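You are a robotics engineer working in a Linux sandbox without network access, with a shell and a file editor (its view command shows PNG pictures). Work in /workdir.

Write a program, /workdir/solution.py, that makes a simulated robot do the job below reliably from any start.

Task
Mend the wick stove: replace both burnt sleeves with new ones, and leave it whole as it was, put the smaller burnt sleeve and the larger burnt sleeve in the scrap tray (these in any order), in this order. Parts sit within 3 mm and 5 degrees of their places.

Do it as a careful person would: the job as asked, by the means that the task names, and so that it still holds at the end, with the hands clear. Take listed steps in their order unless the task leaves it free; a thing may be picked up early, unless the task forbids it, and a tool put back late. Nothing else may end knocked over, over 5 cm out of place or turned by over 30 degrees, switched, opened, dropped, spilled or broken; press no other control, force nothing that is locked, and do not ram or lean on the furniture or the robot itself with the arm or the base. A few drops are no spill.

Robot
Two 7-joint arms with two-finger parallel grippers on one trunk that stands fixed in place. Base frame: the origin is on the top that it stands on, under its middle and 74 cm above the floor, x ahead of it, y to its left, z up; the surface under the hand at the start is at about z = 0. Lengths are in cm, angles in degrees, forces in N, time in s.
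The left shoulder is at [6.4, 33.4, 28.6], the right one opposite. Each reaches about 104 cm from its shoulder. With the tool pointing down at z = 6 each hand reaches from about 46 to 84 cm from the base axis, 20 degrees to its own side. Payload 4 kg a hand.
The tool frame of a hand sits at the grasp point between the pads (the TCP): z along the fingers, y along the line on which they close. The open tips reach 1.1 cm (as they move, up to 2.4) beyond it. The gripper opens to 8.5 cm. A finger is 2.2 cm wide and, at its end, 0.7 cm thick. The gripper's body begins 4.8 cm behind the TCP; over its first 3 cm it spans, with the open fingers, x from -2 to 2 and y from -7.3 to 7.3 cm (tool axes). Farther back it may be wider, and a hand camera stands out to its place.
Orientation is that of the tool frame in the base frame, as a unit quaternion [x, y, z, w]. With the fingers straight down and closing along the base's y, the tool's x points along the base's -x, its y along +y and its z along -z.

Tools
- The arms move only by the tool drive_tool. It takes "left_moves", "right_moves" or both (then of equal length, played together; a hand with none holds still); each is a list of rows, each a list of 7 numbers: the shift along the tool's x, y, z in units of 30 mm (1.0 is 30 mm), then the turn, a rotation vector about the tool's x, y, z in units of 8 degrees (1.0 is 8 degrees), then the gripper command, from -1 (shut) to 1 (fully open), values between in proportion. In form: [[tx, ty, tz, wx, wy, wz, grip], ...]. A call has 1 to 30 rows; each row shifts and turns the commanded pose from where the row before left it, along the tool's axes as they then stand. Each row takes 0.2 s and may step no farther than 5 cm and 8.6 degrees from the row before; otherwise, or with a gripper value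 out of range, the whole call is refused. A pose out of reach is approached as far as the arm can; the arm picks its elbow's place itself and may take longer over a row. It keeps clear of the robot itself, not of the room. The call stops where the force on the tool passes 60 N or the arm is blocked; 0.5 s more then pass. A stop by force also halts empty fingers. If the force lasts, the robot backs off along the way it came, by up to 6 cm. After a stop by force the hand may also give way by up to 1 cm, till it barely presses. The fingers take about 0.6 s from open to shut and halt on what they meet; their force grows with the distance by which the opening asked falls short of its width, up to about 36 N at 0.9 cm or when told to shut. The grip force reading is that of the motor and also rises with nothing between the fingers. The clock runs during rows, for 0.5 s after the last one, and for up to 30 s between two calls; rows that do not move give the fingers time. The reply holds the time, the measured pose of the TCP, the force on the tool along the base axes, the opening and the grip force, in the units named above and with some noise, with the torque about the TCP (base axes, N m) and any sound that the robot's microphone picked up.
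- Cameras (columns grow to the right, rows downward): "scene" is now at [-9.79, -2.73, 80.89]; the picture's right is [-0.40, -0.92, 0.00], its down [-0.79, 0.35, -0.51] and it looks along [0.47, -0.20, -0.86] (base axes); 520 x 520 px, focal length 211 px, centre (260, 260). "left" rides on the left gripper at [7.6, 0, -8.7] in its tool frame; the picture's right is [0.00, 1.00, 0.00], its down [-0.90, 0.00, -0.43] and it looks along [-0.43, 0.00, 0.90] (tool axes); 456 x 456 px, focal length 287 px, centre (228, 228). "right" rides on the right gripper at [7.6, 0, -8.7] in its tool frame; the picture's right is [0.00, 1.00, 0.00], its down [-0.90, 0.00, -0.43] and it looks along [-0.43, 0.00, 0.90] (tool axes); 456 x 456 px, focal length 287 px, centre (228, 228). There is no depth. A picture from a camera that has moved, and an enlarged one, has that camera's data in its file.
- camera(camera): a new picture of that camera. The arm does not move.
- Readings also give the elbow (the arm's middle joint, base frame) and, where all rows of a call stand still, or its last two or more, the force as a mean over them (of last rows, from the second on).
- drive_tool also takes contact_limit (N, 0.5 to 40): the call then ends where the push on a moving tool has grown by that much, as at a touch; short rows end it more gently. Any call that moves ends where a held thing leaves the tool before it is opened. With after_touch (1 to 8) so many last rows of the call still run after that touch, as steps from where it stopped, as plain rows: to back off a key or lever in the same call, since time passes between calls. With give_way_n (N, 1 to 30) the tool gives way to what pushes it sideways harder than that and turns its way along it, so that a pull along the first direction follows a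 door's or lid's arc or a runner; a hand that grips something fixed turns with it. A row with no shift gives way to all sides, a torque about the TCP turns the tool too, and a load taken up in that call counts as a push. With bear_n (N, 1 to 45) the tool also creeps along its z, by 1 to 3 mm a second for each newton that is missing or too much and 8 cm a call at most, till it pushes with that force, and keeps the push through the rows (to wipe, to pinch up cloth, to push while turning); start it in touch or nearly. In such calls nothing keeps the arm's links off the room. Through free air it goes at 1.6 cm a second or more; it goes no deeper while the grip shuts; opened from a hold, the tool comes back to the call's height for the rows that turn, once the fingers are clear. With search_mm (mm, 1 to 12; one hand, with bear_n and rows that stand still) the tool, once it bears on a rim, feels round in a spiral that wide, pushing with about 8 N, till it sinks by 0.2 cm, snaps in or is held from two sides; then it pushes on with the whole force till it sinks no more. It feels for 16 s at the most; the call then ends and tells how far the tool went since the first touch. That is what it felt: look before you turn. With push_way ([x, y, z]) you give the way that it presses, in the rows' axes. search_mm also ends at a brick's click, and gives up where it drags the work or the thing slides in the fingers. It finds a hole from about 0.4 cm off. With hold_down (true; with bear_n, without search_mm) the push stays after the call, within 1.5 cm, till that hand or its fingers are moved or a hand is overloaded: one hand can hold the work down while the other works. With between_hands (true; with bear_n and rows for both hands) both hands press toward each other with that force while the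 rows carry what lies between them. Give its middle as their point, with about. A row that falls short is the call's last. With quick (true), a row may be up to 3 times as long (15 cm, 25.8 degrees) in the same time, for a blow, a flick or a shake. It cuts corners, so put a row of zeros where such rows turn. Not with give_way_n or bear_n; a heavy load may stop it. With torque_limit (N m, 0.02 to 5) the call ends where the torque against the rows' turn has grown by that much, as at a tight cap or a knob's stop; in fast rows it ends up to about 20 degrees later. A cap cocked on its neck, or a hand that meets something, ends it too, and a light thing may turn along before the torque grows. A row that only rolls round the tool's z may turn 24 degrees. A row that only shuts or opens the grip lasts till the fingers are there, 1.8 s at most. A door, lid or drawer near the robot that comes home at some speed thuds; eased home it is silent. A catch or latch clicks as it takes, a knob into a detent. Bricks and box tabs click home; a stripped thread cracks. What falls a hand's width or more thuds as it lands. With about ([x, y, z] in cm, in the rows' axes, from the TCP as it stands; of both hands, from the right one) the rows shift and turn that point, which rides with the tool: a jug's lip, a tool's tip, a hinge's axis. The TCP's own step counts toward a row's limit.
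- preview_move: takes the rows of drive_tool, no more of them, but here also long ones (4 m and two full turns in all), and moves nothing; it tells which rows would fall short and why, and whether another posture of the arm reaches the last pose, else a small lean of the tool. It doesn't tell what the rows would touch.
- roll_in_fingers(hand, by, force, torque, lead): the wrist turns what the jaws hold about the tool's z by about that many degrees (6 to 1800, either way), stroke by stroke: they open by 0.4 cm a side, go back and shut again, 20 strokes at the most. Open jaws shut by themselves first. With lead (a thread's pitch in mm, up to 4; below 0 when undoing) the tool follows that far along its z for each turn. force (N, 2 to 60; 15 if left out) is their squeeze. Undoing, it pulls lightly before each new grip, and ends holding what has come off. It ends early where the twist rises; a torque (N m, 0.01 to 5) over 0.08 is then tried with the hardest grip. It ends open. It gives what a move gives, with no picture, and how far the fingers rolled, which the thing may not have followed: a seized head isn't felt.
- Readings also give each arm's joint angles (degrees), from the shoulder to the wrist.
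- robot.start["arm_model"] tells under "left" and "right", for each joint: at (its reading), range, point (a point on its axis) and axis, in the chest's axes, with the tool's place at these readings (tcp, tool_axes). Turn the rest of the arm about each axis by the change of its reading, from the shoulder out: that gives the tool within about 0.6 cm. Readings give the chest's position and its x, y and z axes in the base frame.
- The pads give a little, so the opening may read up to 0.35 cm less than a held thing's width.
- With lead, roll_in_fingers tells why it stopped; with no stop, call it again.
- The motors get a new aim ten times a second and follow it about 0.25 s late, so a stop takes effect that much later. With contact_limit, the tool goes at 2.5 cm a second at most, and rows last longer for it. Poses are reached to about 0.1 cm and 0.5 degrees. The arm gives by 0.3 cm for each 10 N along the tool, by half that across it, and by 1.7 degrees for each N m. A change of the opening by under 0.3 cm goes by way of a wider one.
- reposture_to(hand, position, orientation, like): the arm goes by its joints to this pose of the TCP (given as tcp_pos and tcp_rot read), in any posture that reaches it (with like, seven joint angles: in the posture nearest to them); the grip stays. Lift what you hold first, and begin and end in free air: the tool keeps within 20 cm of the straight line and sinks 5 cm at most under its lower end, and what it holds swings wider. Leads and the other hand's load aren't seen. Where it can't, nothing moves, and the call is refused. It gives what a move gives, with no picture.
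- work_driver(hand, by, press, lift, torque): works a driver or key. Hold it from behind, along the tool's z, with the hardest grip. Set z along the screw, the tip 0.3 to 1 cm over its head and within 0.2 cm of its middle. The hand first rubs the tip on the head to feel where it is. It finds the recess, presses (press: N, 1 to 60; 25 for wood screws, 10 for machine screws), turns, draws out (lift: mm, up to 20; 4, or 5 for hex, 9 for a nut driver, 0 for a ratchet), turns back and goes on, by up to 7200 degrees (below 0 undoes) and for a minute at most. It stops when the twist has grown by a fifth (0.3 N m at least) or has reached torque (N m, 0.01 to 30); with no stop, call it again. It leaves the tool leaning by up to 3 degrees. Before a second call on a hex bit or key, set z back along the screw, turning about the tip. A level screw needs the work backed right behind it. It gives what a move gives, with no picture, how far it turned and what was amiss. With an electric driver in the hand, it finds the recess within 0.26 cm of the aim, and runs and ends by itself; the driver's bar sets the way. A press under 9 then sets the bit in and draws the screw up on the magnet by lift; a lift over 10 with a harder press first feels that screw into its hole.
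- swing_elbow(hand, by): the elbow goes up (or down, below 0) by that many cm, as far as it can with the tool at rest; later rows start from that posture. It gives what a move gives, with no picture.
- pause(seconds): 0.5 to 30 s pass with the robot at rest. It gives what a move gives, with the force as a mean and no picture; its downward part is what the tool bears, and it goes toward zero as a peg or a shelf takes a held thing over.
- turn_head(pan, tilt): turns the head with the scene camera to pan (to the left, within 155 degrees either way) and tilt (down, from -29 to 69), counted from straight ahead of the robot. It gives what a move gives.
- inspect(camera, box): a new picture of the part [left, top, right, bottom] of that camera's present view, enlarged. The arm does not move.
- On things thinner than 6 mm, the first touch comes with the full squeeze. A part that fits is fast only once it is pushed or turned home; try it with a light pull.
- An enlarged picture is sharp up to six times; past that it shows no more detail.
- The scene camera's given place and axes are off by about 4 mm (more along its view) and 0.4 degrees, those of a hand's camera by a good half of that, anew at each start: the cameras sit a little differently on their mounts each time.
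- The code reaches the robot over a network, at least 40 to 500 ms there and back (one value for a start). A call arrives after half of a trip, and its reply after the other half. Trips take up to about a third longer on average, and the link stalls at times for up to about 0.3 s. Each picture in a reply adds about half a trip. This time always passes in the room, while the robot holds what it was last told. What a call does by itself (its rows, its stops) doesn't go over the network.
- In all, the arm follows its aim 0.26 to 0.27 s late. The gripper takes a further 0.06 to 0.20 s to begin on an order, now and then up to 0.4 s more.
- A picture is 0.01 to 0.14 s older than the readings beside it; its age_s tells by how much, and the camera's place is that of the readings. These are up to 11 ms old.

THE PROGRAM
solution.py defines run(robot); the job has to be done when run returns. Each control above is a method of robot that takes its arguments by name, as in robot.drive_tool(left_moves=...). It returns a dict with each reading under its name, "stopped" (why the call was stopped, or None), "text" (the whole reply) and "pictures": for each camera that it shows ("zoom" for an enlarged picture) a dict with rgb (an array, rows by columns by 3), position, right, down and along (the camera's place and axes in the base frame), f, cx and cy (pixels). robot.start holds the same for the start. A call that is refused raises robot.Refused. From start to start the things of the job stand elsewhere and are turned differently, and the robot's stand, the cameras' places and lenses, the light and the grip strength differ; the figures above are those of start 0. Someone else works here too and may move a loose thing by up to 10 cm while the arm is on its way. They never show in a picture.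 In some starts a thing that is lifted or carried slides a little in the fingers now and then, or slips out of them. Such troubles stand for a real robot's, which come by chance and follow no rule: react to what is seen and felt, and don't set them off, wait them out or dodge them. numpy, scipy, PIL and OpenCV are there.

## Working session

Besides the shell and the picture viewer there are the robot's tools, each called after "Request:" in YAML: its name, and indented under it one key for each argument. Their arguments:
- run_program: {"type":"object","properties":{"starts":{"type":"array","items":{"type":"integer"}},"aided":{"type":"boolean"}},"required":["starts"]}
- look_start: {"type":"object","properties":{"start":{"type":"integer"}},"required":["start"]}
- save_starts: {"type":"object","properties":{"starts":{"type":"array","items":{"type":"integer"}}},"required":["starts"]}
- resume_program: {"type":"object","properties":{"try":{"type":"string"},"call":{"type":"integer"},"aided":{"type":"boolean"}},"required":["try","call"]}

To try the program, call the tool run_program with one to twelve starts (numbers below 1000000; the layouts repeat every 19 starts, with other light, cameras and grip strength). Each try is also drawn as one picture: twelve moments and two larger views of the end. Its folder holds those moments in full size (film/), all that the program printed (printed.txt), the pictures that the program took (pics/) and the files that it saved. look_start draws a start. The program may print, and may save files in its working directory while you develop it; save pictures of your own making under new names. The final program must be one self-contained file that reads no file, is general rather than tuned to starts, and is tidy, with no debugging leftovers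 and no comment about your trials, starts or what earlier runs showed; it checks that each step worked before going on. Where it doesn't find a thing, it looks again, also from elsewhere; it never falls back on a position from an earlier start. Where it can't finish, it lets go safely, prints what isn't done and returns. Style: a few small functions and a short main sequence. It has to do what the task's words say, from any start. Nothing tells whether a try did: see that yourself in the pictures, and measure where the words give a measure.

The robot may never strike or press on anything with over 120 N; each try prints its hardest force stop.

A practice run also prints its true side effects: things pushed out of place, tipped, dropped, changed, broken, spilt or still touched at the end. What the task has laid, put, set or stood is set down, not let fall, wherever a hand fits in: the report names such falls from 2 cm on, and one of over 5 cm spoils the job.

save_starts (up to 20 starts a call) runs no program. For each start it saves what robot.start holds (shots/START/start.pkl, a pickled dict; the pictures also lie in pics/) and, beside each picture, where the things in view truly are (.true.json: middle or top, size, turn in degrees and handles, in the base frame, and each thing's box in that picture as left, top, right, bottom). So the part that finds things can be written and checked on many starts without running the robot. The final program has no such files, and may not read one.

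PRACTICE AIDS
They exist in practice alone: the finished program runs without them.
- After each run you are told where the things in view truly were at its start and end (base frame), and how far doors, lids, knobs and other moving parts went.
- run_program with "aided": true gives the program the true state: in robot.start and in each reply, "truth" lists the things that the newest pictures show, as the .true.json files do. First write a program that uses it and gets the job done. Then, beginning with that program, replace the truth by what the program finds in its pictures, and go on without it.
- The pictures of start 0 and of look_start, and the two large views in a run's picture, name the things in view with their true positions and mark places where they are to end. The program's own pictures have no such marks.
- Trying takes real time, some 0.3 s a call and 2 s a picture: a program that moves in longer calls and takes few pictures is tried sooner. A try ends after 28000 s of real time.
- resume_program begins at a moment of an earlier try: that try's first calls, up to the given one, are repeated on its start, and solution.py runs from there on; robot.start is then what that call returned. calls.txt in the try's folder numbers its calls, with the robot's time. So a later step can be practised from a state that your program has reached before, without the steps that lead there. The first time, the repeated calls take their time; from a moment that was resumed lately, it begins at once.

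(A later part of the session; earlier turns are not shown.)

```bash
cd /workdir; ls dev runs; wc -l dev/p1.py dev/p2.py dev/p3.py dev/hooks.py; cat dev/build.sh; cat dev/p1.py
```

```text
dev:
base.py
build.sh
e1.py
e2.py
e3.py
ed.py
f.sh
hooks.py
maps.py
meas.py
mont.py
old
old15
ortho.py
p1.py
p2.py
p3.py
replay.py
rp.py
solids.py
stat.py.txt
t1.py
t2.py
t3.py
th.py
ti.py
ti.sh
tr.py
u.py

runs:
002_start18
003_start0
004_start0
005_start0
005_start1
005_start2
005_start3
005_start4
005_start5
005_start6
005_start7
005_start8
005_start9
006_start10
006_start13
006_start15
006_start18
006_start37
007_start0
008_start0
008_start1
008_start2
008_start3
009_start10
009_start18
009_start4
009_start5
009_start6
009_start7
009_start8
009_start9
010_start18
010_start4
011_start11
011_start12
011_start37
012_start14
012_start16
012_start17
012_start18
012_start2
012_start3
012_start6
012_start8
013_start0
013_start1
013_start10
013_start11
013_start4
013_start5
013_start7
013_start9
014_start0
014_start1
014_start10
014_start12
014_start13
014_start15
014_start18
014_start5
015_start100
015_start113
016_start0
016_start1
016_start10
016_start12
016_start18
016_start3
017_start18
017_start2
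017_start37
017_start4
017_start6
017_start7
018_start18
018_start37
018_start4
018_start6
018_start7
  442 dev/p1.py
  196 dev/p2.py
  755 dev/p3.py
  101 dev/hooks.py
 1494 total
cd /workdir; cat dev/p1.py dev/p2.py dev/p3.py > solution.py; [ "$1" = final ] || sed "s/^_DROPS=0/_DROPS=${1:-0}/" dev/hooks.py >> solution.py; python3 -m py_compile solution.py; rm -rf __pycache__
"""Mend the wick stove: take it apart, fit the new sleeves, rebuild it, scrap the burnt ones.

Things are found by matching their outlines to the edges in the pictures.
Lengths are in cm, angles in degrees; a pose is a 4 x 4 matrix in the base frame.
"""
from copy import copy
from dataclasses import dataclass, replace
from itertools import dropwhile, groupby, product
from operator import itemgetter

import cv2
import numpy as np
from numpy.linalg import inv, norm
from scipy import ndimage
from scipy.spatial.distance import cdist
from scipy.spatial.transform import Rotation

UP = np.array([0.0, 0.0, 1.0])
FLIP = np.diag([1.0, -1.0, -1.0, 1.0])   # upside down; for the tool: fingers down, camera on the side of +x
score_of = itemgetter(0)


class Mishap(Exception):
    """A step did not work."""


# ---------------------------------------------------------------- poses

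def pose(x=0.0, y=0.0, z=0.0, yaw=0.0, pitch=0.0, roll=0.0):
    out = np.eye(4)
    out[:3, :3] = Rotation.from_euler("ZYX", [yaw, pitch, roll], degrees=True).as_matrix()
    out[:3, 3] = x, y, z
    return out


def moved(frame, by):
    out = frame.copy()
    out[:3, 3] += by
    return out


def turned(frame, step=15):
    return [frame @ pose(yaw=turn) for turn in np.arange(0, 360, step)]


def carry(frame, points):
    """Points given in a frame (or in each of a stack of frames), in the base frame."""
    return np.asarray(points) @ np.swapaxes(frame[..., :3, :3], -1, -2) + frame[..., None, :3, 3]


def heading(vector):
    return np.degrees(np.arctan2(vector[1], vector[0]))


def wrap(angle, period=360.0):
    return (angle + period / 2) % period - period / 2


def tilt(frame):
    return np.degrees(np.arccos(np.clip(frame[2, 2], -1, 1)))


def apart(first, second):
    return norm((first - second)[:3, 3])


def spokes(angles):
    angles = np.radians(angles)
    return np.stack([np.cos(angles), np.sin(angles), 0 * angles], -1)


# ---------------------------------------------------------------- shapes

SHARP, CONTOUR, INNER = range(3)   # kinds of edges


def edges(point, tangent, face_a, face_b, kind=SHARP):
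    """Edge samples: place, direction, the normals of both faces, and kind."""
    return np.stack(np.broadcast_arrays(point, tangent, face_a, face_b, kind), -2).reshape(-1, 5, 3)


def rim(radius, z, up=1, out=1, at=0.0, kind=SHARP):
    """A round edge between a flat face (up or down) and a wall (facing out or in)."""
    angles = np.linspace(0, 360, int(12 + 12 * radius), endpoint=False)
    return edges(at + radius * spokes(angles) + z * UP, spokes(angles + 90), up * UP, out * spokes(angles), kind)


def bulk(radius, z, at=0.0):
    """A ring that takes up room but shows no edge."""
    return rim(radius, z, 0, 0, at)


def flank(radius, low, high, at=0.0, spacing=0.45):
    angles = np.arange(0.0, 360, 10)[:, None]
    points = at + radius * spokes(angles) + np.arange(low + 0.2, high, spacing)[:, None] * UP
    return edges(points, UP, spokes(angles - 5), spokes(angles + 5), CONTOUR)


def ridges(angle, start, end, half_width, z, up=1, out=1):
    """The two long edges of a level bar."""
    along, across = spokes(angle), np.array([[1], [-1]]) * spokes(angle + 90)
    points = np.arange(start, end, 0.5)[:, None, None] * along + half_width * across + z * UP
    return edges(points, along, up * UP, out * across)


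def grips(width, out, up, back, leans=(0, 6, -6, 12, -12, 20, -20)):
    """Ways to hold a thing: what the fingers close on, and the TCP's pose, leaned about a spot and drawn back."""
    return [(width, pose(out, 0, up, pitch=lean) @ pose(z=back) @ FLIP) for lean in leans]


@dataclass(eq=False)
class Shape:
    """A kind of thing; its origin is the middle of its foot."""
    edges: np.ndarray
    radius: float
    height: float
    grips: list                # ways to take it as it stands
    rescues: list = ()         # ways to take it after a fall
    falls: tuple = ()          # tilts near which it may then lie
    period: float = 0.0        # turn after which it looks the same, 0 if round
    brim: float = 0.0          # height of the widest part, if the two faces differ
    seat: float = 0.0          # height of its foot in the whole stove
    slack: float = 0.0         # extra height at which it is carried, as it can slide far down the fingers
    least: float = 0.45        # agreement with a picture from which on it counts as seen

    @property
    def sure(self):
        """The agreement from which on no better match is looked for."""
        return 1.45 * self.least

    def lowest(self, place):
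        return carry(place, self.edges[:, 0])[:, 2].min()

    def grounded(self, place, floor=0.0):
        return moved(place, (floor - self.lowest(place)) * UP)

    def flipped(self, place):
        """The pose upside down, with the widest part where it was."""
        return place @ pose(z=2 * (self.brim or self.height / 2)) @ FLIP


def sleeve(radius, height):
    lines, bore, leans = [flank(radius, 0, height)], radius - 0.12, (20, 0, -20, -35, -50, -62, -72, -80)
    for z, up in ((height, 1), (0, -1)):
        lines += [rim(radius, z, up), rim(bore, z, up, 0), rim(bore, z, -up * 2 * bore / height, -1, kind=INNER)]
    rescues = grips(2 * radius, 0, height - 2, 1, leans)
    for up in (3.4, height - 0.8):
        rescues += grips(2 * radius, 0, up, 1.3, leans[4:])
    return Shape(np.vstack(lines), radius, height, grips(2 * radius, 0, height - 2, 0), rescues,
                 falls=(2, 20, 45, 70, 90), seat=8.5, slack=2.2)


def pan_support():
    lines = []
    for z, up in ((0.8, 1), (0.0, -1)):
        lines += [rim(6.9, z, up), rim(6.0, z, up, out=-1)] + [rim(1.05, z, up, at=post) for post in POSTS]
    lines += [rim(0.48, 0.8, out=0, at=post) for post in POSTS]
    for angle in (0, 120, 240):
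        lines += [ridges(angle, 2.2, 6.6, 0.4, 1.95), ridges(angle, 2.2, 5.8, 0.4, 0.85, up=-1)]
    return Shape(np.vstack(lines), 8.9, 2.0, grips(0.8, 3.1, 1.4, 1.3),
                 grips(0.8, 3.1, 1.4, 1.6, range(-60, 31, 10)) + grips(0.8, 3.6, 1.4, 2.9, (-120, -130, -140)),
                 falls=(2, 14, 28, 42, 58), period=120, brim=0.4, seat=19.6, least=0.36)


def flame_spreader():
    lines = [rim(2.9, 0.9), rim(2.9, 0.75, up=-1), rim(1.7, 0.35, -1, 0), bulk(1.7, 0),
             rim(0.6, 2.7, out=0), flank(0.7, 1.4, 2.6)]
    return Shape(np.vstack(lines), 2.9, 2.7, grips(1.4, 0, 2.7, 1.3),
                 grips(1.4, 0, 2.9, 1.4, range(-75, 31, 15)) + grips(5.8, 0, 0.8, 1, range(-140, -69, 10)),
                 falls=(2, 20, 38, 54, 68, 83), brim=0.82, seat=16.2)


def stove_body():
    lines = [rim(9.1, 2.6), rim(3.72, 9.05), rim(3.27, 9.05, out=-1), bulk(8.2, 3.7), bulk(6.5, 4.6), bulk(5, 5.2),
             bulk(1, 1, FILLER_CAP), bulk(1.2, 1.2, WICK_KNOB)]
    for post in POSTS:
        lines += [flank(0.6, 5, 19.6, at=post, spacing=0.9), rim(0.6, 19.6, at=post), bulk(0.3, 20.8, post)]
    return Shape(np.vstack(lines), 9.6, 21.6, grips(0, 0, 22, 0, [0]), period=120, least=0.25)


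def scrap_tray():
    lines = [ridges(0, -8, 8.1, 6.5, 2.6), ridges(90, -5, 5.1, 9.5, 2.6)]
    return Shape(np.vstack(lines), 11.0, 2.6, grips(0, 0, 11, 0, [0]), period=180, least=0.55)


POSTS = 7.8 * spokes(np.array([60.0, 180.0, 300.0]))
FILLER_CAP, WICK_KNOB = 6.8 * spokes(-68) + 4.8 * UP, 9 * spokes(-120) + 6.5 * UP
SMALL, LARGE = sleeve(2.0, 8.4), sleeve(3.0, 6.8)
SMALL_RIM = replace(SMALL, edges=np.vstack([rim(2.0, 8.4), rim(1.88, 8.4)]))
SUPPORT, SPREADER, BODY, TRAY = pan_support(), flame_spreader(), stove_body(), scrap_tray()


# ---------------------------------------------------------------- pictures

COLOURS = {"steel": ((-0.3, -0.3), (0.12, 0.3)), "rust": ((0.035, -0.1), (2.0, 0.8)),
           "brass": ((0.05, 0.45), (0.5, 3.5)), "warm": ((-0.1, 0.04), (0.8, 3.5)),
           "red": ((0.35, -0.2), (2.0, 0.5)), "iron": ((-9, -9), (9, 9))}


class View:
    """A picture with its camera's pose, its edges, and the part that the robot does not hide."""

    def __init__(self, picture, solids, mount=np.eye(4)):
        given = np.eye(4)
        given[:3] = np.column_stack([picture[key] for key in ("right", "down", "along", "position")])
        self.frame = given @ mount
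        self.f, self.centre = picture["f"], np.array([picture["cx"], picture["cy"]]) - 0.5
        self.rgb = picture["rgb"].astype(np.float32)
        # Red over green and green over blue, as logarithms, without the colour cast.
        self.tints = -np.diff(np.log(cv2.GaussianBlur(self.rgb, (0, 0), 1.2) + 6))
        greys = self.tints[(abs(self.tints).max(2) < 0.25) & (self.rgb[..., 1] > 80)]
        self.tints -= np.median(greys, 0) if len(greys) else 0
        tone = cv2.GaussianBlur(np.sqrt(self.rgb + 8), (0, 0), 0.9)
        gx, gy = cv2.Scharr(tone, -1, 1, 0) / 32, cv2.Scharr(tone, -1, 0, 1) / 32
        # Edge direction (as a doubled angle) and edge energy.
        self.tensor = np.dstack([(gx * gx - gy * gy).sum(2), (2 * gx * gy).sum(2), (gx * gx + gy * gy).sum(2)])
        self.grain = 6 * np.median(self.tensor[..., 2]) + 0.004
        self.slant = self.tensor[..., :2] / (self.tensor[..., 2:] + self.grain)
        self.favour, self.inset = np.zeros(self.rgb.shape[:2], np.float32), 0
        self.open = np.zeros(self.rgb.shape[:2], np.uint8)
        self.open[2:-2, 2:-2] = 1
        for solid in solids:
            self.open[self.cover(solid)] = 0

    def perforated(self):
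        """How densely small holes lie round each pixel (0 to 1); they tell a new sleeve from the grey table."""
        tone = cv2.GaussianBlur(np.sqrt(self.rgb.mean(2) + 8), (0, 0), 0.8)
        xx, yy, xy = (cv2.Sobel(tone, -1, *order) for order in ((2, 0), (0, 2), (1, 1)))
        pits, bends = xx + yy - np.hypot(xx - yy, 2 * xy), abs(xx + yy)
        holes = pits >= np.maximum(cv2.dilate(np.maximum(pits, 0.4 * bends), None), 3.5 * np.median(bends))
        return cv2.GaussianBlur(np.float32(100) * (holes & looks(self.tints, "steel")), (0, 0), 5).clip(max=1)

    def wiry(self):
        """How near each pixel is to something thin, dark and grey (0 to 1)."""
        tone = cv2.GaussianBlur(np.log(self.rgb.max(2) + 15), (0, 0), 1)
        dark = (cv2.morphologyEx(tone, cv2.MORPH_BLACKHAT, np.ones((21, 21))) > 0.3) & (abs(self.tints).max(2) < 0.25)
        return np.float32(1 - distance_to(dark) / 6).clip(0)

    def favouring(self, colour):
        """The view, with a bonus inside the outline for the surface of those things that have no colour to go by."""
        view = copy(self)
        if colour == "steel":
            view.favour, view.inset = 0.3 * self.perforated() - 0.12, 0.3
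        if colour == "iron":
            view.favour = 0.6 * self.wiry() - 0.45
        return view

    def project(self, points):
        local = (points - self.frame[:3, 3]) @ self.frame[:3, :3]
        return local[..., :2] / np.maximum(local[..., 2:], 0.5) * self.f + self.centre

    def level(self, pixels, height):
        """The points at a height that some pixels show."""
        rays = np.c_[(pixels - self.centre) / self.f, np.ones(len(pixels))] @ self.frame[:3, :3].T
        return self.frame[:3, 3] + rays * (height - self.frame[2, 3]) / np.minimum(rays[:, 2:], -0.01)

    def cover(self, points):
        """The pixels inside the hull of some points."""
        mask = np.zeros_like(self.open)
        points = points[(points - self.frame[:3, 3]) @ self.frame[:3, 2] > 0.5]
        if len(points):
            cv2.fillConvexPoly(mask, cv2.convexHull(np.rint(self.project(points)).astype(np.int32)), 1)
        return mask > 0

    def outline(self, shape, place):
        """The shape's edge samples that face the camera or show through a tube, as two ends of short strokes."""
        point, tangent, face_a, face_b, kind = shape.edges.transpose(1, 0, 2)
        sight = (inv(place) @ self.frame)[:3, 3] - point
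        a, b = (sight * face_a).sum(1), (sight * face_b).sum(1)
        through = a.clip(0) * b > (sight[:, :2] ** 2).sum(1)
        shown = np.choose(kind[:, 0].astype(int), [np.maximum(a, b) > 0, a * b < 0, through])
        shown &= norm(np.cross(sight, tangent), axis=1) > 0.17 * norm(sight, axis=1)
        return point[shown], (point + 0.02 * tangent)[shown]

    def strokes(self, outline, places):
        """Pixels and unit normals of an outline."""
        start, end = (self.project(carry(places, points)) for points in outline)
        way = (end - start) / (norm(end - start, axis=-1, keepdims=True) + 1e-9)
        return start, way[..., ::-1] * [1, -1]

    def agreement(self, shape, places, samples=1000):
        """How well the picture's edges follow the shape (0 to 1), for each of some similar poses."""
        outline = np.array(self.outline(shape, places[len(places) // 2]))
        chosen = np.linspace(0, outline.shape[1] - 1, min(samples, outline.shape[1])).astype(int)
        pixels, normals = self.strokes(outline[:, chosen], places)
        seen = sample(self.open, pixels, cv2.INTER_NEAREST)
        along = np.maximum((sample(self.slant, pixels) * doubled(normals)).sum(-1), 0)
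        bonus = sample(self.favour, pixels + self.inset * (pixels.mean(-2, keepdims=True) - pixels))
        return ((along ** 2 + bonus) * seen).sum(-1) / np.maximum(seen.sum(-1), 0.6 * seen.shape[-1])

    def breadth(self, shape, place):
        """Less than 1 for a flat thing seen edge on, which would match any line."""
        thin, wide = np.linalg.eigvalsh(np.cov(self.project(carry(place, shape.edges[::5, 0])).T))
        return min(8 * thin / wide, 1)

    def nearest_edges(self, outline, place, reach):
        """For each outline sample: the edge found within reach pixels, its normal and its weight."""
        pixels, normals = self.strokes(outline, place)
        steps = np.arange(-reach, reach + 0.1, 0.2)
        probes = pixels[:, None] + steps[:, None] * normals[:, None]
        tensor = sample(self.tensor, probes, cv2.INTER_CUBIC)
        power = np.maximum((tensor[..., :2] * doubled(normals)[:, None]).sum(-1), 0)
        peaks = (power == ndimage.maximum_filter1d(power, 9, mode="nearest")) & (power > 0.6 * tensor[..., 2])
        peaks[:, [0, -1]] = False
        power = power * peaks * sample(self.open, probes, cv2.INTER_NEAREST)
        trust = power / (power + 2 * self.grain)
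        best = np.arange(len(pixels)), np.argmax(trust * power ** 0.12 * np.exp(-(steps / reach) ** 2), 1)
        return probes[best], normals, trust[best]

    def tint(self, shape, place):
        """The tint of the warmer part of what lies inside the outline."""
        inside = self.cover(carry(place, self.outline(shape, place)[0])) & (self.open > 0)
        return np.percentile(self.tints[inside], 75, axis=0) if inside.any() else np.full(2, np.nan)


def looks(tints, colour):
    low, high = COLOURS[colour]
    return ((low < tints) & (tints < high)).all(-1)


def sample(image, pixels, method=cv2.INTER_LINEAR):
    return cv2.remap(image, np.clip(pixels, -9, 9999).astype(np.float32), None, method)


def doubled(normals):
    x, y = normals[..., 0], normals[..., 1]
    return np.stack([x * x - y * y, 2 * x * y], -1)


def fit(views, shape, model, spread):
    """The numbers x that lay the shape on each view's edges; model(x) gives its pose for each view."""
    spread = np.asarray(spread, float)
    x = np.zeros(len(spread))
    for reach in (7, 5, 3.5, 2.5, 2):
        outlines = [view.outline(shape, place) for view, place in zip(views, model(x * spread))]
        found = [view.nearest_edges(outline, place, reach)
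                 for view, outline, place in zip(views, outlines, model(x * spread))]
        targets, normals, trust = (np.concatenate(column) for column in zip(*found))

        def misses(y):
            pixels = [view.project(carry(place, outline[0]))
                      for view, outline, place in zip(views, outlines, model(y * spread))]
            return ((np.vstack(pixels) - targets) * normals).sum(1)

        miss, step = misses(x), 0 * x
        slope = np.column_stack([(misses(x + 1e-3 * unit) - miss) / 1e-3 for unit in np.eye(len(x))])
        for _ in range(6):
            weighted = slope.T * trust / (1 + ((miss + slope @ step) / (0.3 * reach)) ** 2)
            step = -np.linalg.solve(weighted @ slope + np.eye(len(x)), weighted @ miss + x)
        x = x + step
    return x * spread


def refine(views, shape, place, loose=False):
    """The agreement in the two best of some views, and the pose fitted to them: along the table, or every way."""
    middle = pose(*carry(place, [shape.height / 2 * UP])[0])
    spread = [1, 1, 0.5, 5, 4, 4] if loose else [1, 1, 0, 5 * bool(shape.period)]

    def model(x):
        return [middle @ pose(*x) @ inv(middle) @ place] * len(views)

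    fitted = model(fit(views, shape, model, spread))[0]
    return np.mean(sorted(view.agreement(shape, fitted[None])[0] for view in views)[-2:]), fitted


def scan(view, shape, colour, guesses, region):
    """In each tile of the picture, the likeliest shift of each guessed pose about a region of the table."""
    corners = np.array(list(product(np.arange(0, len(view.rgb), 30.0), repeat=2)))
    pixels = corners[:, None] + list(product(np.arange(0, 30, 2.5), repeat=2))
    coloured = cv2.dilate(cv2.erode(view.open * looks(view.tints, colour), None), np.ones((21, 21)))
    for guess in guesses:
        middle = carry(guess, [shape.height / 2 * UP])[0]
        spots = view.level(pixels.reshape(-1, 2), middle[2]).reshape(len(corners), -1, 3)
        for shifts, wanted in zip(spots - middle, within(region, spots) & (sample(coloured, pixels) > 0)):
            if wanted.any():
                places = np.repeat(guess[None], wanted.sum(), 0)
                places[:, :3, 3] += shifts[wanted]
                scores = view.agreement(shape, places, samples=40 + 400 // len(guesses))
                yield scores.max() * view.breadth(shape, places[0]), places[scores.argmax()]


# ---------------------------------------------------------------- the table

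CORNER = np.array([-60, -110])
CELLS = np.dstack([*(np.indices((170, 220)) + CORNER[:, None, None]), np.zeros((170, 220))])
STEPS = [step for step in product(range(-2, 3), repeat=2) if np.gcd(*step) < 2]


def distance_to(mask):
    return ndimage.distance_transform_edt(~mask)


def distance_from(point):
    return norm(CELLS[..., :2] - point[:2], axis=-1)


def within(region, points):
    return sample(region.astype(np.uint8), points[..., 1::-1] - CORNER[::-1], cv2.INTER_NEAREST) > 0


def footprint(points):
    mask = np.zeros(CELLS.shape[:2], np.uint8)
    cv2.fillConvexPoly(mask, cv2.convexHull(np.rint(points[:, 1::-1] - CORNER[::-1]).astype(np.int32)), 1)
    return mask > 0


def way_costs(point, toll):
    """For each cell, the least sum of tolls on a way to a point."""
    cost = np.where(distance_from(point) < 0.8, 0, 1e6)
    for _ in range(90):
        cost = np.min([np.roll(cost, step, (0, 1)) + norm(step) * toll for step in STEPS], 0)
    return cost


def route(start, end, toll):
    """Points along the cheapest way between two points."""
    cost, cells = way_costs(end, toll), [np.rint(start[:2] - CORNER).astype(int)]
    while 0 < cost[tuple(cells[-1])] < 1e6:
        cells.append(min(cells[-1] + STEPS, key=lambda cell: (cost[tuple(cell)] - cost[tuple(cells[-1])])
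                         / max(norm(cell - cells[-1]), 1)))
    points = np.array([start[:2], *(cells + CORNER)[1:-1], end[:2]])
    for _ in range(4):
        points[1:-1] = (points[:-2] + 2 * points[1:-1] + points[2:]) / 4
    return points


def bare_table(view, likely):
    """The cells that a view shows as bare table: even, and one in colour with the likely cells."""
    pixels = view.project(CELLS)
    tone = np.log(cv2.GaussianBlur(view.rgb, (0, 0), 1.2) + 15)
    rough = cv2.morphologyEx(tone, cv2.MORPH_GRADIENT, np.ones((3, 3))).max(2) > 0.075
    blots, _ = ndimage.label(rough)
    rough &= np.bincount(blots.ravel())[blots] > 40
    even = sample(cv2.erode(view.open * ~rough, np.ones((3, 3))), pixels, cv2.INTER_NEAREST) > 0
    tint = sample(cv2.GaussianBlur(-np.diff(tone), (0, 0), 1.5), pixels)
    grey = even & (abs(tint).max(2) < 0.25)
    if (grey & likely).sum() < 30:
        return np.zeros_like(even)
    bare = grey & (norm(tint - np.median(tint[grey & likely], 0), axis=2) < 0.07)
    pieces, count = ndimage.label(distance_to(~bare) > 1.5)
    support = np.bincount(pieces[likely], minlength=count + 1)
    return bare & ndimage.binary_dilation((pieces > 0) & (support[pieces] >= 15), iterations=2)
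```

```bash
cd /workdir; cat dev/p2.py
```

```text
# ---------------------------------------------------------------- the robot

WRIST = np.array([0, 0, -31.0, 1])
UPPER_ARM, FOREARM, FULL_OPEN = 42.1, 31.4, 8.5
LINE_OF_SIGHT = (4.5, 0, -1.5, 1.5)      # a ball between the hand's camera and what it grips
BRACKET = np.array(list(product(np.linspace(0, 7.6, 9), np.linspace(-2.3, 2.3, 5), [11.0])))
MAST = np.vstack([bulk(2, 11 + 60 * share, at=-16 * share * spokes(0))[::4, 0] for share in np.linspace(0, 1, 20)])
TRUNK = np.vstack([bulk(5.2, 11)[:, 0], BRACKET, MAST])


def tool_pose(reading, side):
    out = pose(*reading[side + "_tcp_pos"])
    out[:3, :3] = Rotation.from_quat(reading[side + "_tcp_rot"]).as_matrix()
    return out


def upright(tool):
    return pose(*tool[:3, 3], heading(tool[:, 1]) + 90) @ FLIP


def finger_reach(gap):
    """How far the finger tips stand out beyond the TCP."""
    return np.sqrt(5.7 ** 2 - (gap / 2 - 0.6) ** 2) - 3.3


def gripper_solids(gap):
    """Corner points of the fingers, their links and the palm, in the tool frame."""
    tip, pad = finger_reach(gap), gap / 2
    profiles = [(1.15, [(pad, tip), (pad + 0.9, tip), (pad + 1.6, tip - 2.5), (pad + 1.6, tip - 5), (pad, tip - 5)]),
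                (1.7, [(pad + 0.3, tip - 4.4), (pad + 2.0, tip - 4.4), (7.2, -7.5), (0.8, -7.5)]),
                (3.0, [(0, -6.0), (3.5, -6.0), (3.5, -7), (0, -7)])]
    return [np.array([(x, side * y, z) for x in (-half, half) for y, z in corners])
            for half, corners in profiles for side in (1, -1)]


def hand_balls(gap):
    """Balls (x, y, z, radius in the tool frame) that fill the fingers, cameras and wrist."""
    paired = [(0, gap / 2 + 0.3, finger_reach(gap) - 1.1, 1.1), (0, gap / 2 + 0.9, -2.5, 1.4),
              (0, 5.3, -6.8, 2.1), (5.5, 3, -16, 2.5)]
    single = [(7.6, 0, -10, 2.5), (0, 0, -11, 4), (-2.9, 0, -10, 2.5), (0, 0, -17, 4.7), (0, 0, -24, 5), (0, 0, -31, 6)]
    return np.array(single + [(x, side * y, z, r) for x, y, z, r in paired for side in (1, -1)])


def rows_between(start, end, step, opening):
    """Rows for drive_tool along a straight line."""
    change = inv(start) @ end
    turn = Rotation.from_matrix(change[:3, :3]).as_rotvec(degrees=True)
    count = int(max(norm(change[:3, 3]) / step, norm(turn) / 8)) + 1
    shifts = Rotation.from_rotvec(-np.outer(range(count), turn) / count, degrees=True).apply(change[:3, 3])
    return [[*map(float, np.r_[shift / 3, turn / 8] / count), 2 * opening / FULL_OPEN - 1] for shift in shifts]


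class Hand:
    """One arm with its gripper and camera."""

    def __init__(self, robot, side):
        self.robot, self.side, self.reading = robot, side, robot.start
        models = robot.start["arm_model"]
        self.shoulders = {name: np.add(models[name]["point"][1], robot.start["chest position"])
                          for name in ("left", "right")}
        self.shoulder, self.other_shoulder = self.shoulders[side], self.shoulders["right" if side == "left" else "left"]
        self.roll_sign = -np.sign(np.dot(models[side]["axis"][6], self.pose[:3, 2]))
        self.opening, self.mount, self.aim = FULL_OPEN, np.eye(4), self.pose

    @property
    def pose(self):
        return tool_pose(self.reading, self.side)

    @property
    def gap(self):
        return self.reading[self.side + "_finger_gap"]

    @property
    def joints(self):
        return self.reading[self.side + "_joint angles"]

    def drive(self, rows, **limits):
        """Play rows; False if they were cut short."""
        for first in range(0, len(rows), 30):
            self.reading = self.robot.drive_tool(**{self.side + "_moves": rows[first:first + 30]}, **limits)
            if self.reading["stopped"] or "out of reach" in self.reading["text"]:
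                self.aim = self.pose
                return False
        return True

    def move(self, *goals, step=3.2, **limits):
        """Go through some poses, making up for half of what the last move missed."""
        path, self.aim = [(self.pose + self.aim) / 2, *goals, goals[-1]], goals[-1]
        return self.drive([row for leg in zip(path, path[1:]) for row in rows_between(*leg, step, self.opening)],
                          **limits)

    def feel(self, goal):
        """Go slowly, and stop at a touch that is felt twice."""
        return any(self.move(goal, step=0.5, contact_limit=3.5) for _ in range(2))

    def settle(self, goal):
        """Take out what is left of a move's error."""
        for _ in range(3):
            if norm((self.pose - goal)[:3] @ [0, 0, 4, 1]) < 0.12 or not self.move(goal, step=1.0):
                break

    def grip(self, opening):
        self.opening = float(opening)
        self.drive(rows_between(self.aim, self.aim, 1, self.opening) * 2)

    def rise(self):
        self.move(self.leaned(moved(self.pose, max(36 - self.pose[2, 3], 0) * UP)), contact_limit=15)

    def retire(self):
        """Go up and to an easy pose in front of the shoulder."""
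        self.rise()
        self.move(pose(self.shoulder[0] + 38, self.shoulder[1], 40) @ FLIP, contact_limit=15)

    def raise_elbow(self):
        if abs(np.sin(np.radians(self.joints[1:3])).prod()) > 0.22:
            self.reading = self.robot.swing_elbow(hand=self.side, by=20)
            self.aim = self.pose

    def untwist(self):
        """Unwind the upper arm or the forearm if it has turned round, and the hand is empty."""
        if max(abs(self.joints[2]), abs(self.joints[4])) > 100 and self.opening and tilt(self.pose @ FLIP) < 30:
            self.rise()
            elbow, wrist, roll = self.joints[3], abs(self.joints[5]), float(self.roll_sign * self.roll(self.pose))
            like = [float(self.roll_sign * self.bearing(self.pose)), 180 - elbow - wrist, 0, elbow, 0, wrist, roll]
            self.reading = self.robot.reposture_to(hand=self.side, position=self.reading[self.side + "_tcp_pos"],
                                                   orientation=self.reading[self.side + "_tcp_rot"], like=like)
            self.aim = self.pose

    def stow(self):
        """Raise the hand out of the other arm's way."""
        plane = pose(*self.shoulder, self.bearing(self.pose))
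        turn = heading(self.pose[:, 0]) - self.bearing(self.pose)
        self.move(*(plane @ pose(29, 0, 53, pitch=-pitch) @ pose(*WRIST[:3], turn) @ FLIP for pitch in (0, 55, 110)),
                  contact_limit=15)

    def bearing(self, place):
        return heading(place[:3, 3] - self.shoulder)

    def roll(self, tool):
        """About where the last joint stands in an upright pose."""
        return wrap(heading(tool[:, 1]) + 90 - self.bearing(tool))

    def turn_to(self, goal):
        """The turn about the vertical that leads to goal within the range of the last joint."""
        joint = self.roll_sign * self.joints[6]
        joint += wrap(self.roll(self.pose) - joint)
        return self.roll(goal) - joint + wrap(self.bearing(goal) - self.bearing(self.pose))

    def strain(self, tool):
        """How awkward a pose is with the elbow up: the wrist turned or bent far, or near the other arm."""
        reach, spare = (tool @ WRIST)[:3] - (self.shoulder, self.other_shoulder)
        corner = (reach @ reach + FOREARM ** 2 - UPPER_ARM ** 2) / (2 * norm(reach) * FOREARM)
        dip = np.degrees(np.arccos(np.clip(corner, -1, 1)) - np.arcsin(reach[2] / norm(reach)))
        wrist = inv(pose(yaw=heading(reach), pitch=dip - 90)) @ tool @ FLIP
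        twist, bend, roll = abs(Rotation.from_matrix(wrist[:3, :3]).as_euler("ZYZ", degrees=True))
        roll = max(roll if twist < 135 else 180 - roll, abs(self.roll(tool)))
        return (0.002 * roll + 0.01 * max(roll - 115, 0) ** 2 + max(bend - 108, 0) + 2 * max(21 - norm(spare[:2]), 0)
                + tilt(tool @ FLIP) * np.interp(twist, (0, 90, 115, 155, 172), (0, 0.15, 0.4, 0.4, 0.03)))

    def overreach(self, goal):
        """By how much the wrist would be too far from the shoulder (or, below 0, too near)."""
        span = norm((goal @ WRIST)[:3] - self.shoulder)
        return span - np.clip(span, 25.3, 71.0)

    def leaned(self, goal):
        """The pose, leaned about the TCP just enough to be in reach."""
        pivot = pose(*goal[:3, 3], self.bearing(goal))
        for _ in range(20):
            goal = pivot @ pose(pitch=-1.5 * np.sign(self.overreach(goal))) @ inv(pivot) @ goal
        return goal

    def arm_solids(self, camera):
        """Rough hulls of the robot's own parts, as far as they can hide things from that camera."""
        yield BRACKET
        ball = np.array([way / norm(way) for way in product((-1.0, 0.0, 1.0), repeat=3) if any(way)])
        for side, shoulder in self.shoulders.items():
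            tool = tool_pose(self.reading, side)
            joints = [(*shoulder[:2], 2, 5.5), (*shoulder, 9), (*self.reading[side + "_elbow"], 9)]
            if side == camera:
                yield from (carry(tool, solid) for solid in gripper_solids(self.gap))
            else:
                joints += [(*(tool @ WRIST)[:3], 7), (*carry(tool, [-4 * UP])[0], 8.5)]
            for link in zip(joints, joints[1:]):
                yield np.vstack([spot[:3] + spot[3] * ball for spot in np.linspace(*link, 8)])

    def picture(self, camera=None):
        camera = camera or self.side
        return self.robot.camera(camera=camera)["pictures"][camera], list(self.arm_solids(camera))

    def look(self):
        return View(*self.picture(), self.mount)

    def overview(self):
        return View(*self.picture("scene"))
```

```bash
cd /workdir; sed -n 1,380p dev/p3.py
```

```text
# ---------------------------------------------------------------- what stands where

TALL = 28.0        # height allowed for whatever is neither bare table nor a known thing
TRAY_FLOOR = 0.4
RUN_UP = 5.5       # the last part of the way to a grip, which is gone slowly


@dataclass(eq=False)
class Thing:
    name: str
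    shape: Shape
    colour: str
    place: np.ndarray = None   # where it was last seen or put
    set_down: bool = False     # whether the hand has put it there
    width: float = 0.0         # what the fingers are to close on
    views: tuple = ()          # the last views of it, once it has fallen
    tried: tuple = ()          # tool poses in which the hand did not get it

    @property
    def points(self):
        return carry(self.place, self.shape.edges[::3, 0])

    @property
    def middle(self):
        return carry(self.place, [self.shape.height / 2 * UP])[0]

    @property
    def opening(self):
        return self.width + 2

    @property
    def level(self):
        return bool(tilt(self.place) < 0.01)

    @property
    def parked(self):
        """Whether it stands upright on the table or in the tray."""
        return self.level and self.place[2, 3] < 1


class Bench:
    """The table, the things on it, and the hand that works there."""

    def __init__(self):
        self.stove, self.tray = Thing("stove", BODY, "iron"), Thing("scrap tray", TRAY, "red")
        self.support, self.spreader = Thing("pan support", SUPPORT, "iron"), Thing("flame spreader", SPREADER, "brass")
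        self.new_large, self.burnt_large, self.new_small, self.burnt_small = (
            Thing(f"{size} {state} sleeve", shape, colour) for size, shape in (("larger", LARGE), ("smaller", SMALL))
            for state, colour in (("new", "steel"), ("burnt", "rust")))
        self.parts = [self.support, self.spreader, self.new_large, self.burnt_large, self.new_small, self.burnt_small]
        self.table = np.zeros(CELLS.shape[:2], bool)   # cells known to be table top
        self.clutter = self.table.copy()               # of these, where a stray thing may be
        self.core = self.table.copy()                  # and which lie between the robot and the things of the job
        self.hand, self.held, self.hold = None, None, None

    def standing(self, *but):
        return [thing for thing in (self.stove, self.tray, *self.parts)
                if thing.place is not None and thing not in (*but, self.held)]

    def seat(self, thing):
        return moved(self.stove.place, thing.shape.seat * UP)

    def in_stove(self, thing, play=1.5):
        return thing in self.parts and thing.level and apart(thing.place, self.seat(thing)) < play

    def stack(self):
        """The parts in the stove, from the top down."""
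        return list(filter(self.in_stove, self.standing()))

    def in_tray(self, thing):
        return (thing.parked and self.tray.place is not None
                and all(abs((inv(self.tray.place) @ thing.place)[:2, 3]) + thing.shape.radius < (9.5, 6.5)))

    def relocate(self, thing, place):
        """Note a thing's new place; what stands in it goes along."""
        holds = {self.stove: self.in_stove, self.tray: self.in_tray}.get(thing)
        if holds and thing.place is not None:
            for part in list(filter(holds, self.standing())):
                part.place = place @ inv(thing.place) @ part.place
        thing.place = place
        if thing in self.parts and thing.parked:
            thing.place = moved(place, (TRAY_FLOOR * self.in_tray(thing) - place[2, 3]) * UP)

    def note(self, view):
        """Add the bare table that a view shows to the map; round a thing that is gone, only that counts as clear."""
        bare = bare_table(view, self.table | (distance_from(self.stove.middle) < 18) | (distance_from(0 * UP) < 14))
        for thing in self.standing():
            if thing.parked and within(bare, thing.points[None]).mean() > 0.3:
                self.doubt(thing.middle, thing.shape.radius + 11)
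        self.table |= bare
        self.clutter &= ~bare
        return view

    def doubt(self, point, radius):
        self.clutter |= self.table & (distance_from(point) < radius)

    def look(self):
        return self.note(self.hand.look())

    def taken(self, *but):
        return np.any([footprint(TRUNK)] + [footprint(thing.points) for thing in self.standing(*but)], 0)

    def unexplained(self, cells):
        return ndimage.binary_opening(cells & (distance_to(self.taken()) > 2), np.ones((4, 4)))

    def room(self):
        """How far the bare table reaches round each cell."""
        return distance_to(~self.table | self.taken() | self.unexplained(self.clutter))

    def headroom(self):
        """How far each cell is from anything tall."""
        return distance_to(self.unexplained(~self.table) | footprint(carry(self.stove.place, POSTS)))

    def toll(self, radius):
        """What it costs to carry a thing over each cell: least over bare table, well away from all else."""
        posts = np.min([distance_from(post) for post in carry(self.stove.place, POSTS)], 0)
        return (1 + (radius + 4 - self.room()).clip(0, 8) + 2 * (8 - posts).clip(0)
                + (11 - distance_to(self.unexplained(~self.table))).clip(0)
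                + sum((27 - distance_from(shoulder)).clip(0) for shoulder in self.hand.shoulders.values()))

    def obstacles(self, *but):
        """The tops of upright columns that stand for everything in the way."""
        unknown = self.unexplained(~self.table) & (distance_to(self.table) < 12)
        return np.vstack([TRUNK, CELLS[unknown][::2] + TALL * UP,
                          CELLS[self.unexplained(self.clutter)] + SMALL.height * UP,
                          *(thing.points for thing in self.standing(*but))])


# ---------------------------------------------------------------- moving about

def leeway(width, tool, columns):
    """How far the parts of the hand stay from some columns and from the table as it comes up to grip."""
    balls = np.vstack([hand_balls(width + 2), LINE_OF_SIGHT])
    balls = np.vstack([balls, balls - (0, 0, RUN_UP, 0), hand_balls(width)])
    middles = carry(tool, balls[:, :3])
    gaps = np.hypot(cdist(middles[:, :2], columns[:, :2]), (middles[:, 2:] - columns[:, 2]).clip(0))
    return (np.minimum(gaps.min(1), middles[:, 2]) - balls[:, 3]).clip(max=2.5)


def easiest(bench, thing, places, ways):
    """Of some places of a thing and ways to grip it, the pair that is in reach, has room, and leans least."""
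    hand, columns = bench.hand, bench.obstacles(thing)

    def effort(place, width, grip):
        tool = place @ grip
        gaps, lean = leeway(width, tool, columns), tilt(tool @ FLIP)
        stretch = max(abs(hand.overreach(tool)), abs(hand.overreach(moved(tool, RUN_UP * UP))))
        return (5 * stretch + hand.strain(tool) + 0.003 * abs(hand.turn_to(tool)) + 0.02 * apart(tool, hand.pose)
                + 0.13 * lean + 0.001 * lean ** 2 + 0.002 * tilt(grip @ FLIP) ** 2 + 0.4 * tilt(place) * bool(bench.held)
                + 25 * sum(norm((tool - other) @ WRIST) < 5 for other in thing.tried)
                - gaps.min() - 3 * gaps.mean() - 15 * min(gaps.min(), 0))

    place, thing.width, grip = min(((place, *way) for place in places for way in ways), key=lambda option: effort(*option))
    if leeway(thing.width, place @ grip, columns).min() < -2:
        raise Mishap(f"there is no room for the hand with the {thing.name}")
    return place @ grip


def clear_height(bench, tool, columns):
    """The lowest height of the TCP at which the hand and its load pass over everything."""
    balls = hand_balls(max(bench.hand.gap, bench.hand.opening))
    middles, radii = carry(tool, balls[:, :3]), balls[:, 3]
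    if bench.held:
        load = replace(bench.held, place=tool @ bench.hold).points - bench.held.shape.slack * UP
        middles, radii = np.vstack([middles, load]), np.pad(radii, (0, len(load)))
    near = cdist(middles[:, :2], columns[:, :2]) < radii[:, None] + 1.6
    return tool[2, 3] + ((near * columns[:, 2].clip(max=TALL)).max(1) + 2.5 + radii - middles[:, 2]).max()


def overhead(bench, tool, rise):
    """The pose set upright and raised by so much, or till it is clear of everything."""
    tool = upright(tool)
    return moved(tool, max(rise, clear_height(bench, tool, bench.obstacles()) - tool[2, 3]) * UP)


def level_path(bench, start, goal):
    """Tool poses along the best way between two poses, as seen from above."""
    turn = bench.hand.turn_to(goal)
    rest = Rotation.from_matrix((inv(pose(yaw=turn) @ start) @ goal)[:3, :3])
    pivot, radius = (bench.hold[:, 3], bench.held.shape.radius) if bench.held else (pose()[:, 3], -4)
    points = route(start @ pivot, goal @ pivot, bench.toll(radius))
    gone = np.r_[0, np.cumsum(norm(np.diff(points, axis=0), axis=1) + 1e-6)]
    for share in np.linspace(0, 1, int(max(gone[-1] / 2.5, abs(turn) / 7.5, rest.magnitude() / 0.1)) + 2):
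        tool = pose(yaw=turn * share) @ start
        tool[:3, :3] = tool[:3, :3] @ (rest ** share).as_matrix()
        tool[:2, 3] += [np.interp(share * gone[-1], gone, axis) for axis in points.T] - (tool @ pivot)[:2]
        yield tool


def glide(bench, goal):
    hand, columns = bench.hand, bench.obstacles()
    path = list(level_path(bench, hand.pose, goal))
    needs = [hand.pose[2, 3], *(clear_height(bench, tool, columns) for tool in path), goal[2, 3]]
    heights = np.minimum(np.maximum.accumulate(needs), np.maximum.accumulate(needs[::-1])[::-1])
    heights = ndimage.maximum_filter1d(heights, 3)[1:-1]
    path = [moved(tool, (height - tool[2, 3]) * UP) for tool, height in zip(path, heights)]
    for _, leg in groupby(map(hand.leaned, path + [goal]), key=lambda tool: tilt(tool @ FLIP) // 27):
        arrived = hand.move(*leg, step=2.6)
        if hand.reading["stopped"]:
            raise Mishap("the arm was stopped on its way")
        if not arrived and apart(hand.pose, goal) > 4:
            hand.retire()
            raise Mishap("the arm does not reach")
        hand.raise_elbow()


def travel(bench, goal):
    """Take the hand to a pose, over whatever stands on the way; a steep lean is taken up or given up on the spot."""
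    hand = bench.hand
    hand.untwist()
    for tool in (hand.pose, goal):
        if tilt(tool @ FLIP) > 30:
            glide(bench, overhead(bench, tool, 5))
    glide(bench, goal)


# ---------------------------------------------------------------- finding things

def distinct(hits, count):
    """The best few of some agreements and poses that are not alike."""
    kept = []
    for hit in sorted(hits, key=score_of, reverse=True):
        if len(kept) < count and all(norm((hit[1] - place)[:3, 2:] * (5, 1)) > 1.5 for _, place in kept):
            kept.append(hit)
    return kept


def sightings(view, thing, guesses, region):
    """Agreements and poses of what looks like the thing, shifted from some guesses into a region; the best first."""
    shape, found = thing.shape, []
    for _, place in distinct(scan(view, shape, thing.colour, guesses, region), 5 + len(guesses) // 3):
        for face in (place, shape.flipped(place)) if shape.brim and len(guesses) > 1 else (place,):
            options = [face @ pose(yaw=wrap(turn, shape.period)) for turn in np.arange(0, shape.period, 2.0)]
            face = max(options, key=lambda option: view.agreement(shape, option[None]), default=face)
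            found.append(refine([view], shape, face, loose=tilt(face) > 0.01))
    return distinct((hit for hit in found if hit[0] > shape.least and looks(view.tint(shape, hit[1]), thing.colour)), 6)


def stances(shape, place):
    """The poses from which to look for a shape that stood at place."""
    if shape.brim and abs(shape.lowest(place)) < 0.5:
        return [place, shape.grounded(shape.flipped(place))]
    return [place @ pose(yaw=turn) for turn in {TRAY: range(-90, 90, 9), BODY: range(-60, 60, 6)}.get(shape, [0])]


def tumbles(shape, floor):
    """The poses from which to look for a shape that has fallen to some height."""
    return [shape.grounded(pose(yaw=turn, pitch=fall), floor) for fall in shape.falls
            for turn in np.arange(0, 360, 15 / max(np.sin(np.radians(fall)), 0.04))]


def spot(bench, thing, view):
    """Place a thing anew if a view shows it nearby; how far off it was (without end if it does not show)."""
    shape, before = thing.shape, thing.place
    if shape is SMALL and bench.in_stove(thing) and any(part.shape is LARGE for part in bench.stack()):
        shape = SMALL_RIM
    views = (view, *thing.views)[:1 if thing.level else 4]
    place = refine(views, shape, before, loose=not thing.level)[1]
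    score = view.agreement(shape, place[None])[0]
    found = [(score + 0.1, place)] if score > shape.least else []
    if score < shape.sure:
        region = distance_from(thing.middle) < (2 if bench.in_stove(thing) else 13)
        if thing.parked:
            region &= bench.table & ~(bench.taken(thing, bench.tray) & (thing in bench.parts))
        found += sightings(view, replace(thing, shape=shape), stances(shape, before), region)
    if not found:
        return np.inf
    best = max(found, key=score_of)[1]
    thing.views = views if best is place else (view,)
    bench.relocate(thing, best)
    return apart(thing.place, before)


def levelled(shape, place):
    """The pose set upright at the height of the table or of the seat, if it is close to that."""
    if shape in (SMALL, LARGE) and tilt(place) > 90:
        place = shape.flipped(place)
    for floor in (0, shape.seat):
        if tilt(place) < 5 and -1.6 < place[2, 3] - floor < 0.8:
            return pose(*place[:2, 3], floor, heading(place[:, 0]))
    return place


def triangulate(shape, views, place, eye):
    """The pose in several views of what was sighted at a place from one point."""
    ray = carry(place, [shape.height / 2 * UP])[0] - eye
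    rises = np.linspace(-6, 6, 31) if tilt(place) > 0.01 else [0]
    options = np.array([moved(place, rise * ray / ray[2]) for rise in rises])
    scores = np.array([view.agreement(shape, options) for view in views])
    best = (scores ** 2).sum(0).argmax()
    views, place = [views[number] for number in np.argsort(-scores[:, best])[:3]], options[best]
    for _ in range(3):
        place = levelled(shape, refine(views, shape, place, loose=tilt(place) > 0.01)[1])
    return place


def recognise(bench, thing, views, guesses, region):
    """The agreement and pose of what several views together show most like the thing, where it can really be."""
    def rated(place):
        seen = replace(thing, place=place)
        ground = np.interp(norm((seen.points - bench.stove.middle)[:, :2], axis=1), (2.2, 2.6, 9), (8.5, 5, 0))
        if (thing in bench.parts and (seen.points[:, 2] < ground - 1).any()
                or any(norm(seen.middle - twin) < 2 for twin in twins)):
            return 0, place
        nudged = np.array([moved(place, nudge) for nudge in product((-0.15, 0, 0.15), repeat=3)])
        scores = sorted(view.agreement(thing.shape, nudged).max() for view in views)
        return np.mean(scores[-2:]) + 0.05 * (abs(place[2, 2]) > 0.995), place

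    twins = [other.middle for other in bench.standing(thing) if other.shape is thing.shape]
    return max((rated(triangulate(thing.shape, views, place, view.frame[:3, 3])) for view in views
                for _, place in sightings(view, thing, guesses, region)[:3]), key=score_of, default=(0, None))


def identify(bench, thing, views):
    """Place a thing from several views, be it standing, fallen on the table or fallen on the stove."""
    shape, keen = thing.shape, [view.favouring(thing.colour) for view in views]
    table = footprint(CELLS[bench.table]) & (distance_to(bench.table) < shape.radius + 3)
    litter = distance_to(ndimage.binary_opening(bench.clutter, np.ones((3, 3)))) < shape.radius / 2
    stove, seat = distance_from(bench.stove.middle) < 11, shape.seat
    found = [recognise(bench, thing, views, stances(shape, pose()), table),
             recognise(bench, thing, views, [bench.seat(thing)], stove),
             recognise(bench, thing, keen, tumbles(shape, 0), table & litter)]
    for guesses in (tumbles(shape, 5), tumbles(shape, seat - 4) + tumbles(shape, seat)):
        if max(map(score_of, found)) < 0.7:
            found.append(recognise(bench, thing, keen, guesses, stove))
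    score, place = max(found, key=score_of)
    if score < 1.2 * shape.least:
        return False
    thing.views = tuple(views)
    bench.relocate(thing, place)
    return True


def look_round(bench, middle, height):
    """Views of the table to three sides, from as nearly above a point as the arm can go."""
    hand, views = bench.hand, []
    hand.opening, side, out = FULL_OPEN, np.copysign(1, hand.roll_sign * hand.joints[6]), distance_from(hand.shoulder)
    free = (26 < out) & (out < 92 - height) & (distance_from(hand.other_shoulder) > 33) & (CELLS[..., 0] > 10)
    above = pose(*CELLS[free][distance_from(middle)[free].argmin(), :2], height)
    for turn in (115, 0, -115):
        travel(bench, above @ pose(yaw=hand.bearing(above) + side * turn) @ FLIP)
        views.append(bench.look())
    return views


def search(bench, thing):
    """Look for a thing from above its last place, then from above other parts of the table."""
    places = [(other.middle, 38 if other is thing else 46) for other in (thing, bench.stove) if other.place is not None]
    others = [bench.hand.shoulder + 48 * spokes(angle) for angle in range(-80, 81, 40)]
    places += [(point, 44) for point in sorted(others, key=lambda point: norm(point - places[0][0]))
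               if bench.table[distance_from(point) < 12].mean() > 0.5]
    for middle, height in places:
        bench.doubt(middle, height)
        if identify(bench, thing, look_round(bench, middle, height)):
            return
    raise Mishap(f"the {thing.name} is not to be found")


def locate(bench, thing):
    """Look at a thing from above until it is where it was thought to be."""
    for _ in range(4):
        travel(bench, overhead(bench, grasp_for(bench, thing), 10))
        off = spot(bench, thing, bench.look())
        if off < 2:
            return
        if off == np.inf:
            search(bench, thing)
    raise Mishap(f"the {thing.name} is not where it seemed to be")


# ---------------------------------------------------------------- the first look

def put_together(bench, ring, views):
    """Place the stove and its parts under the pan support, turned so that the filler cap is where it shows."""
    def brassiness(place):
        return sum(sample(view.tints[..., 1], view.project(carry(place, [[FILLER_CAP]]))).item() for view in views)

    bench.stove.place = max(turned(moved(ring, -SUPPORT.seat * UP), 120), key=brassiness)
```

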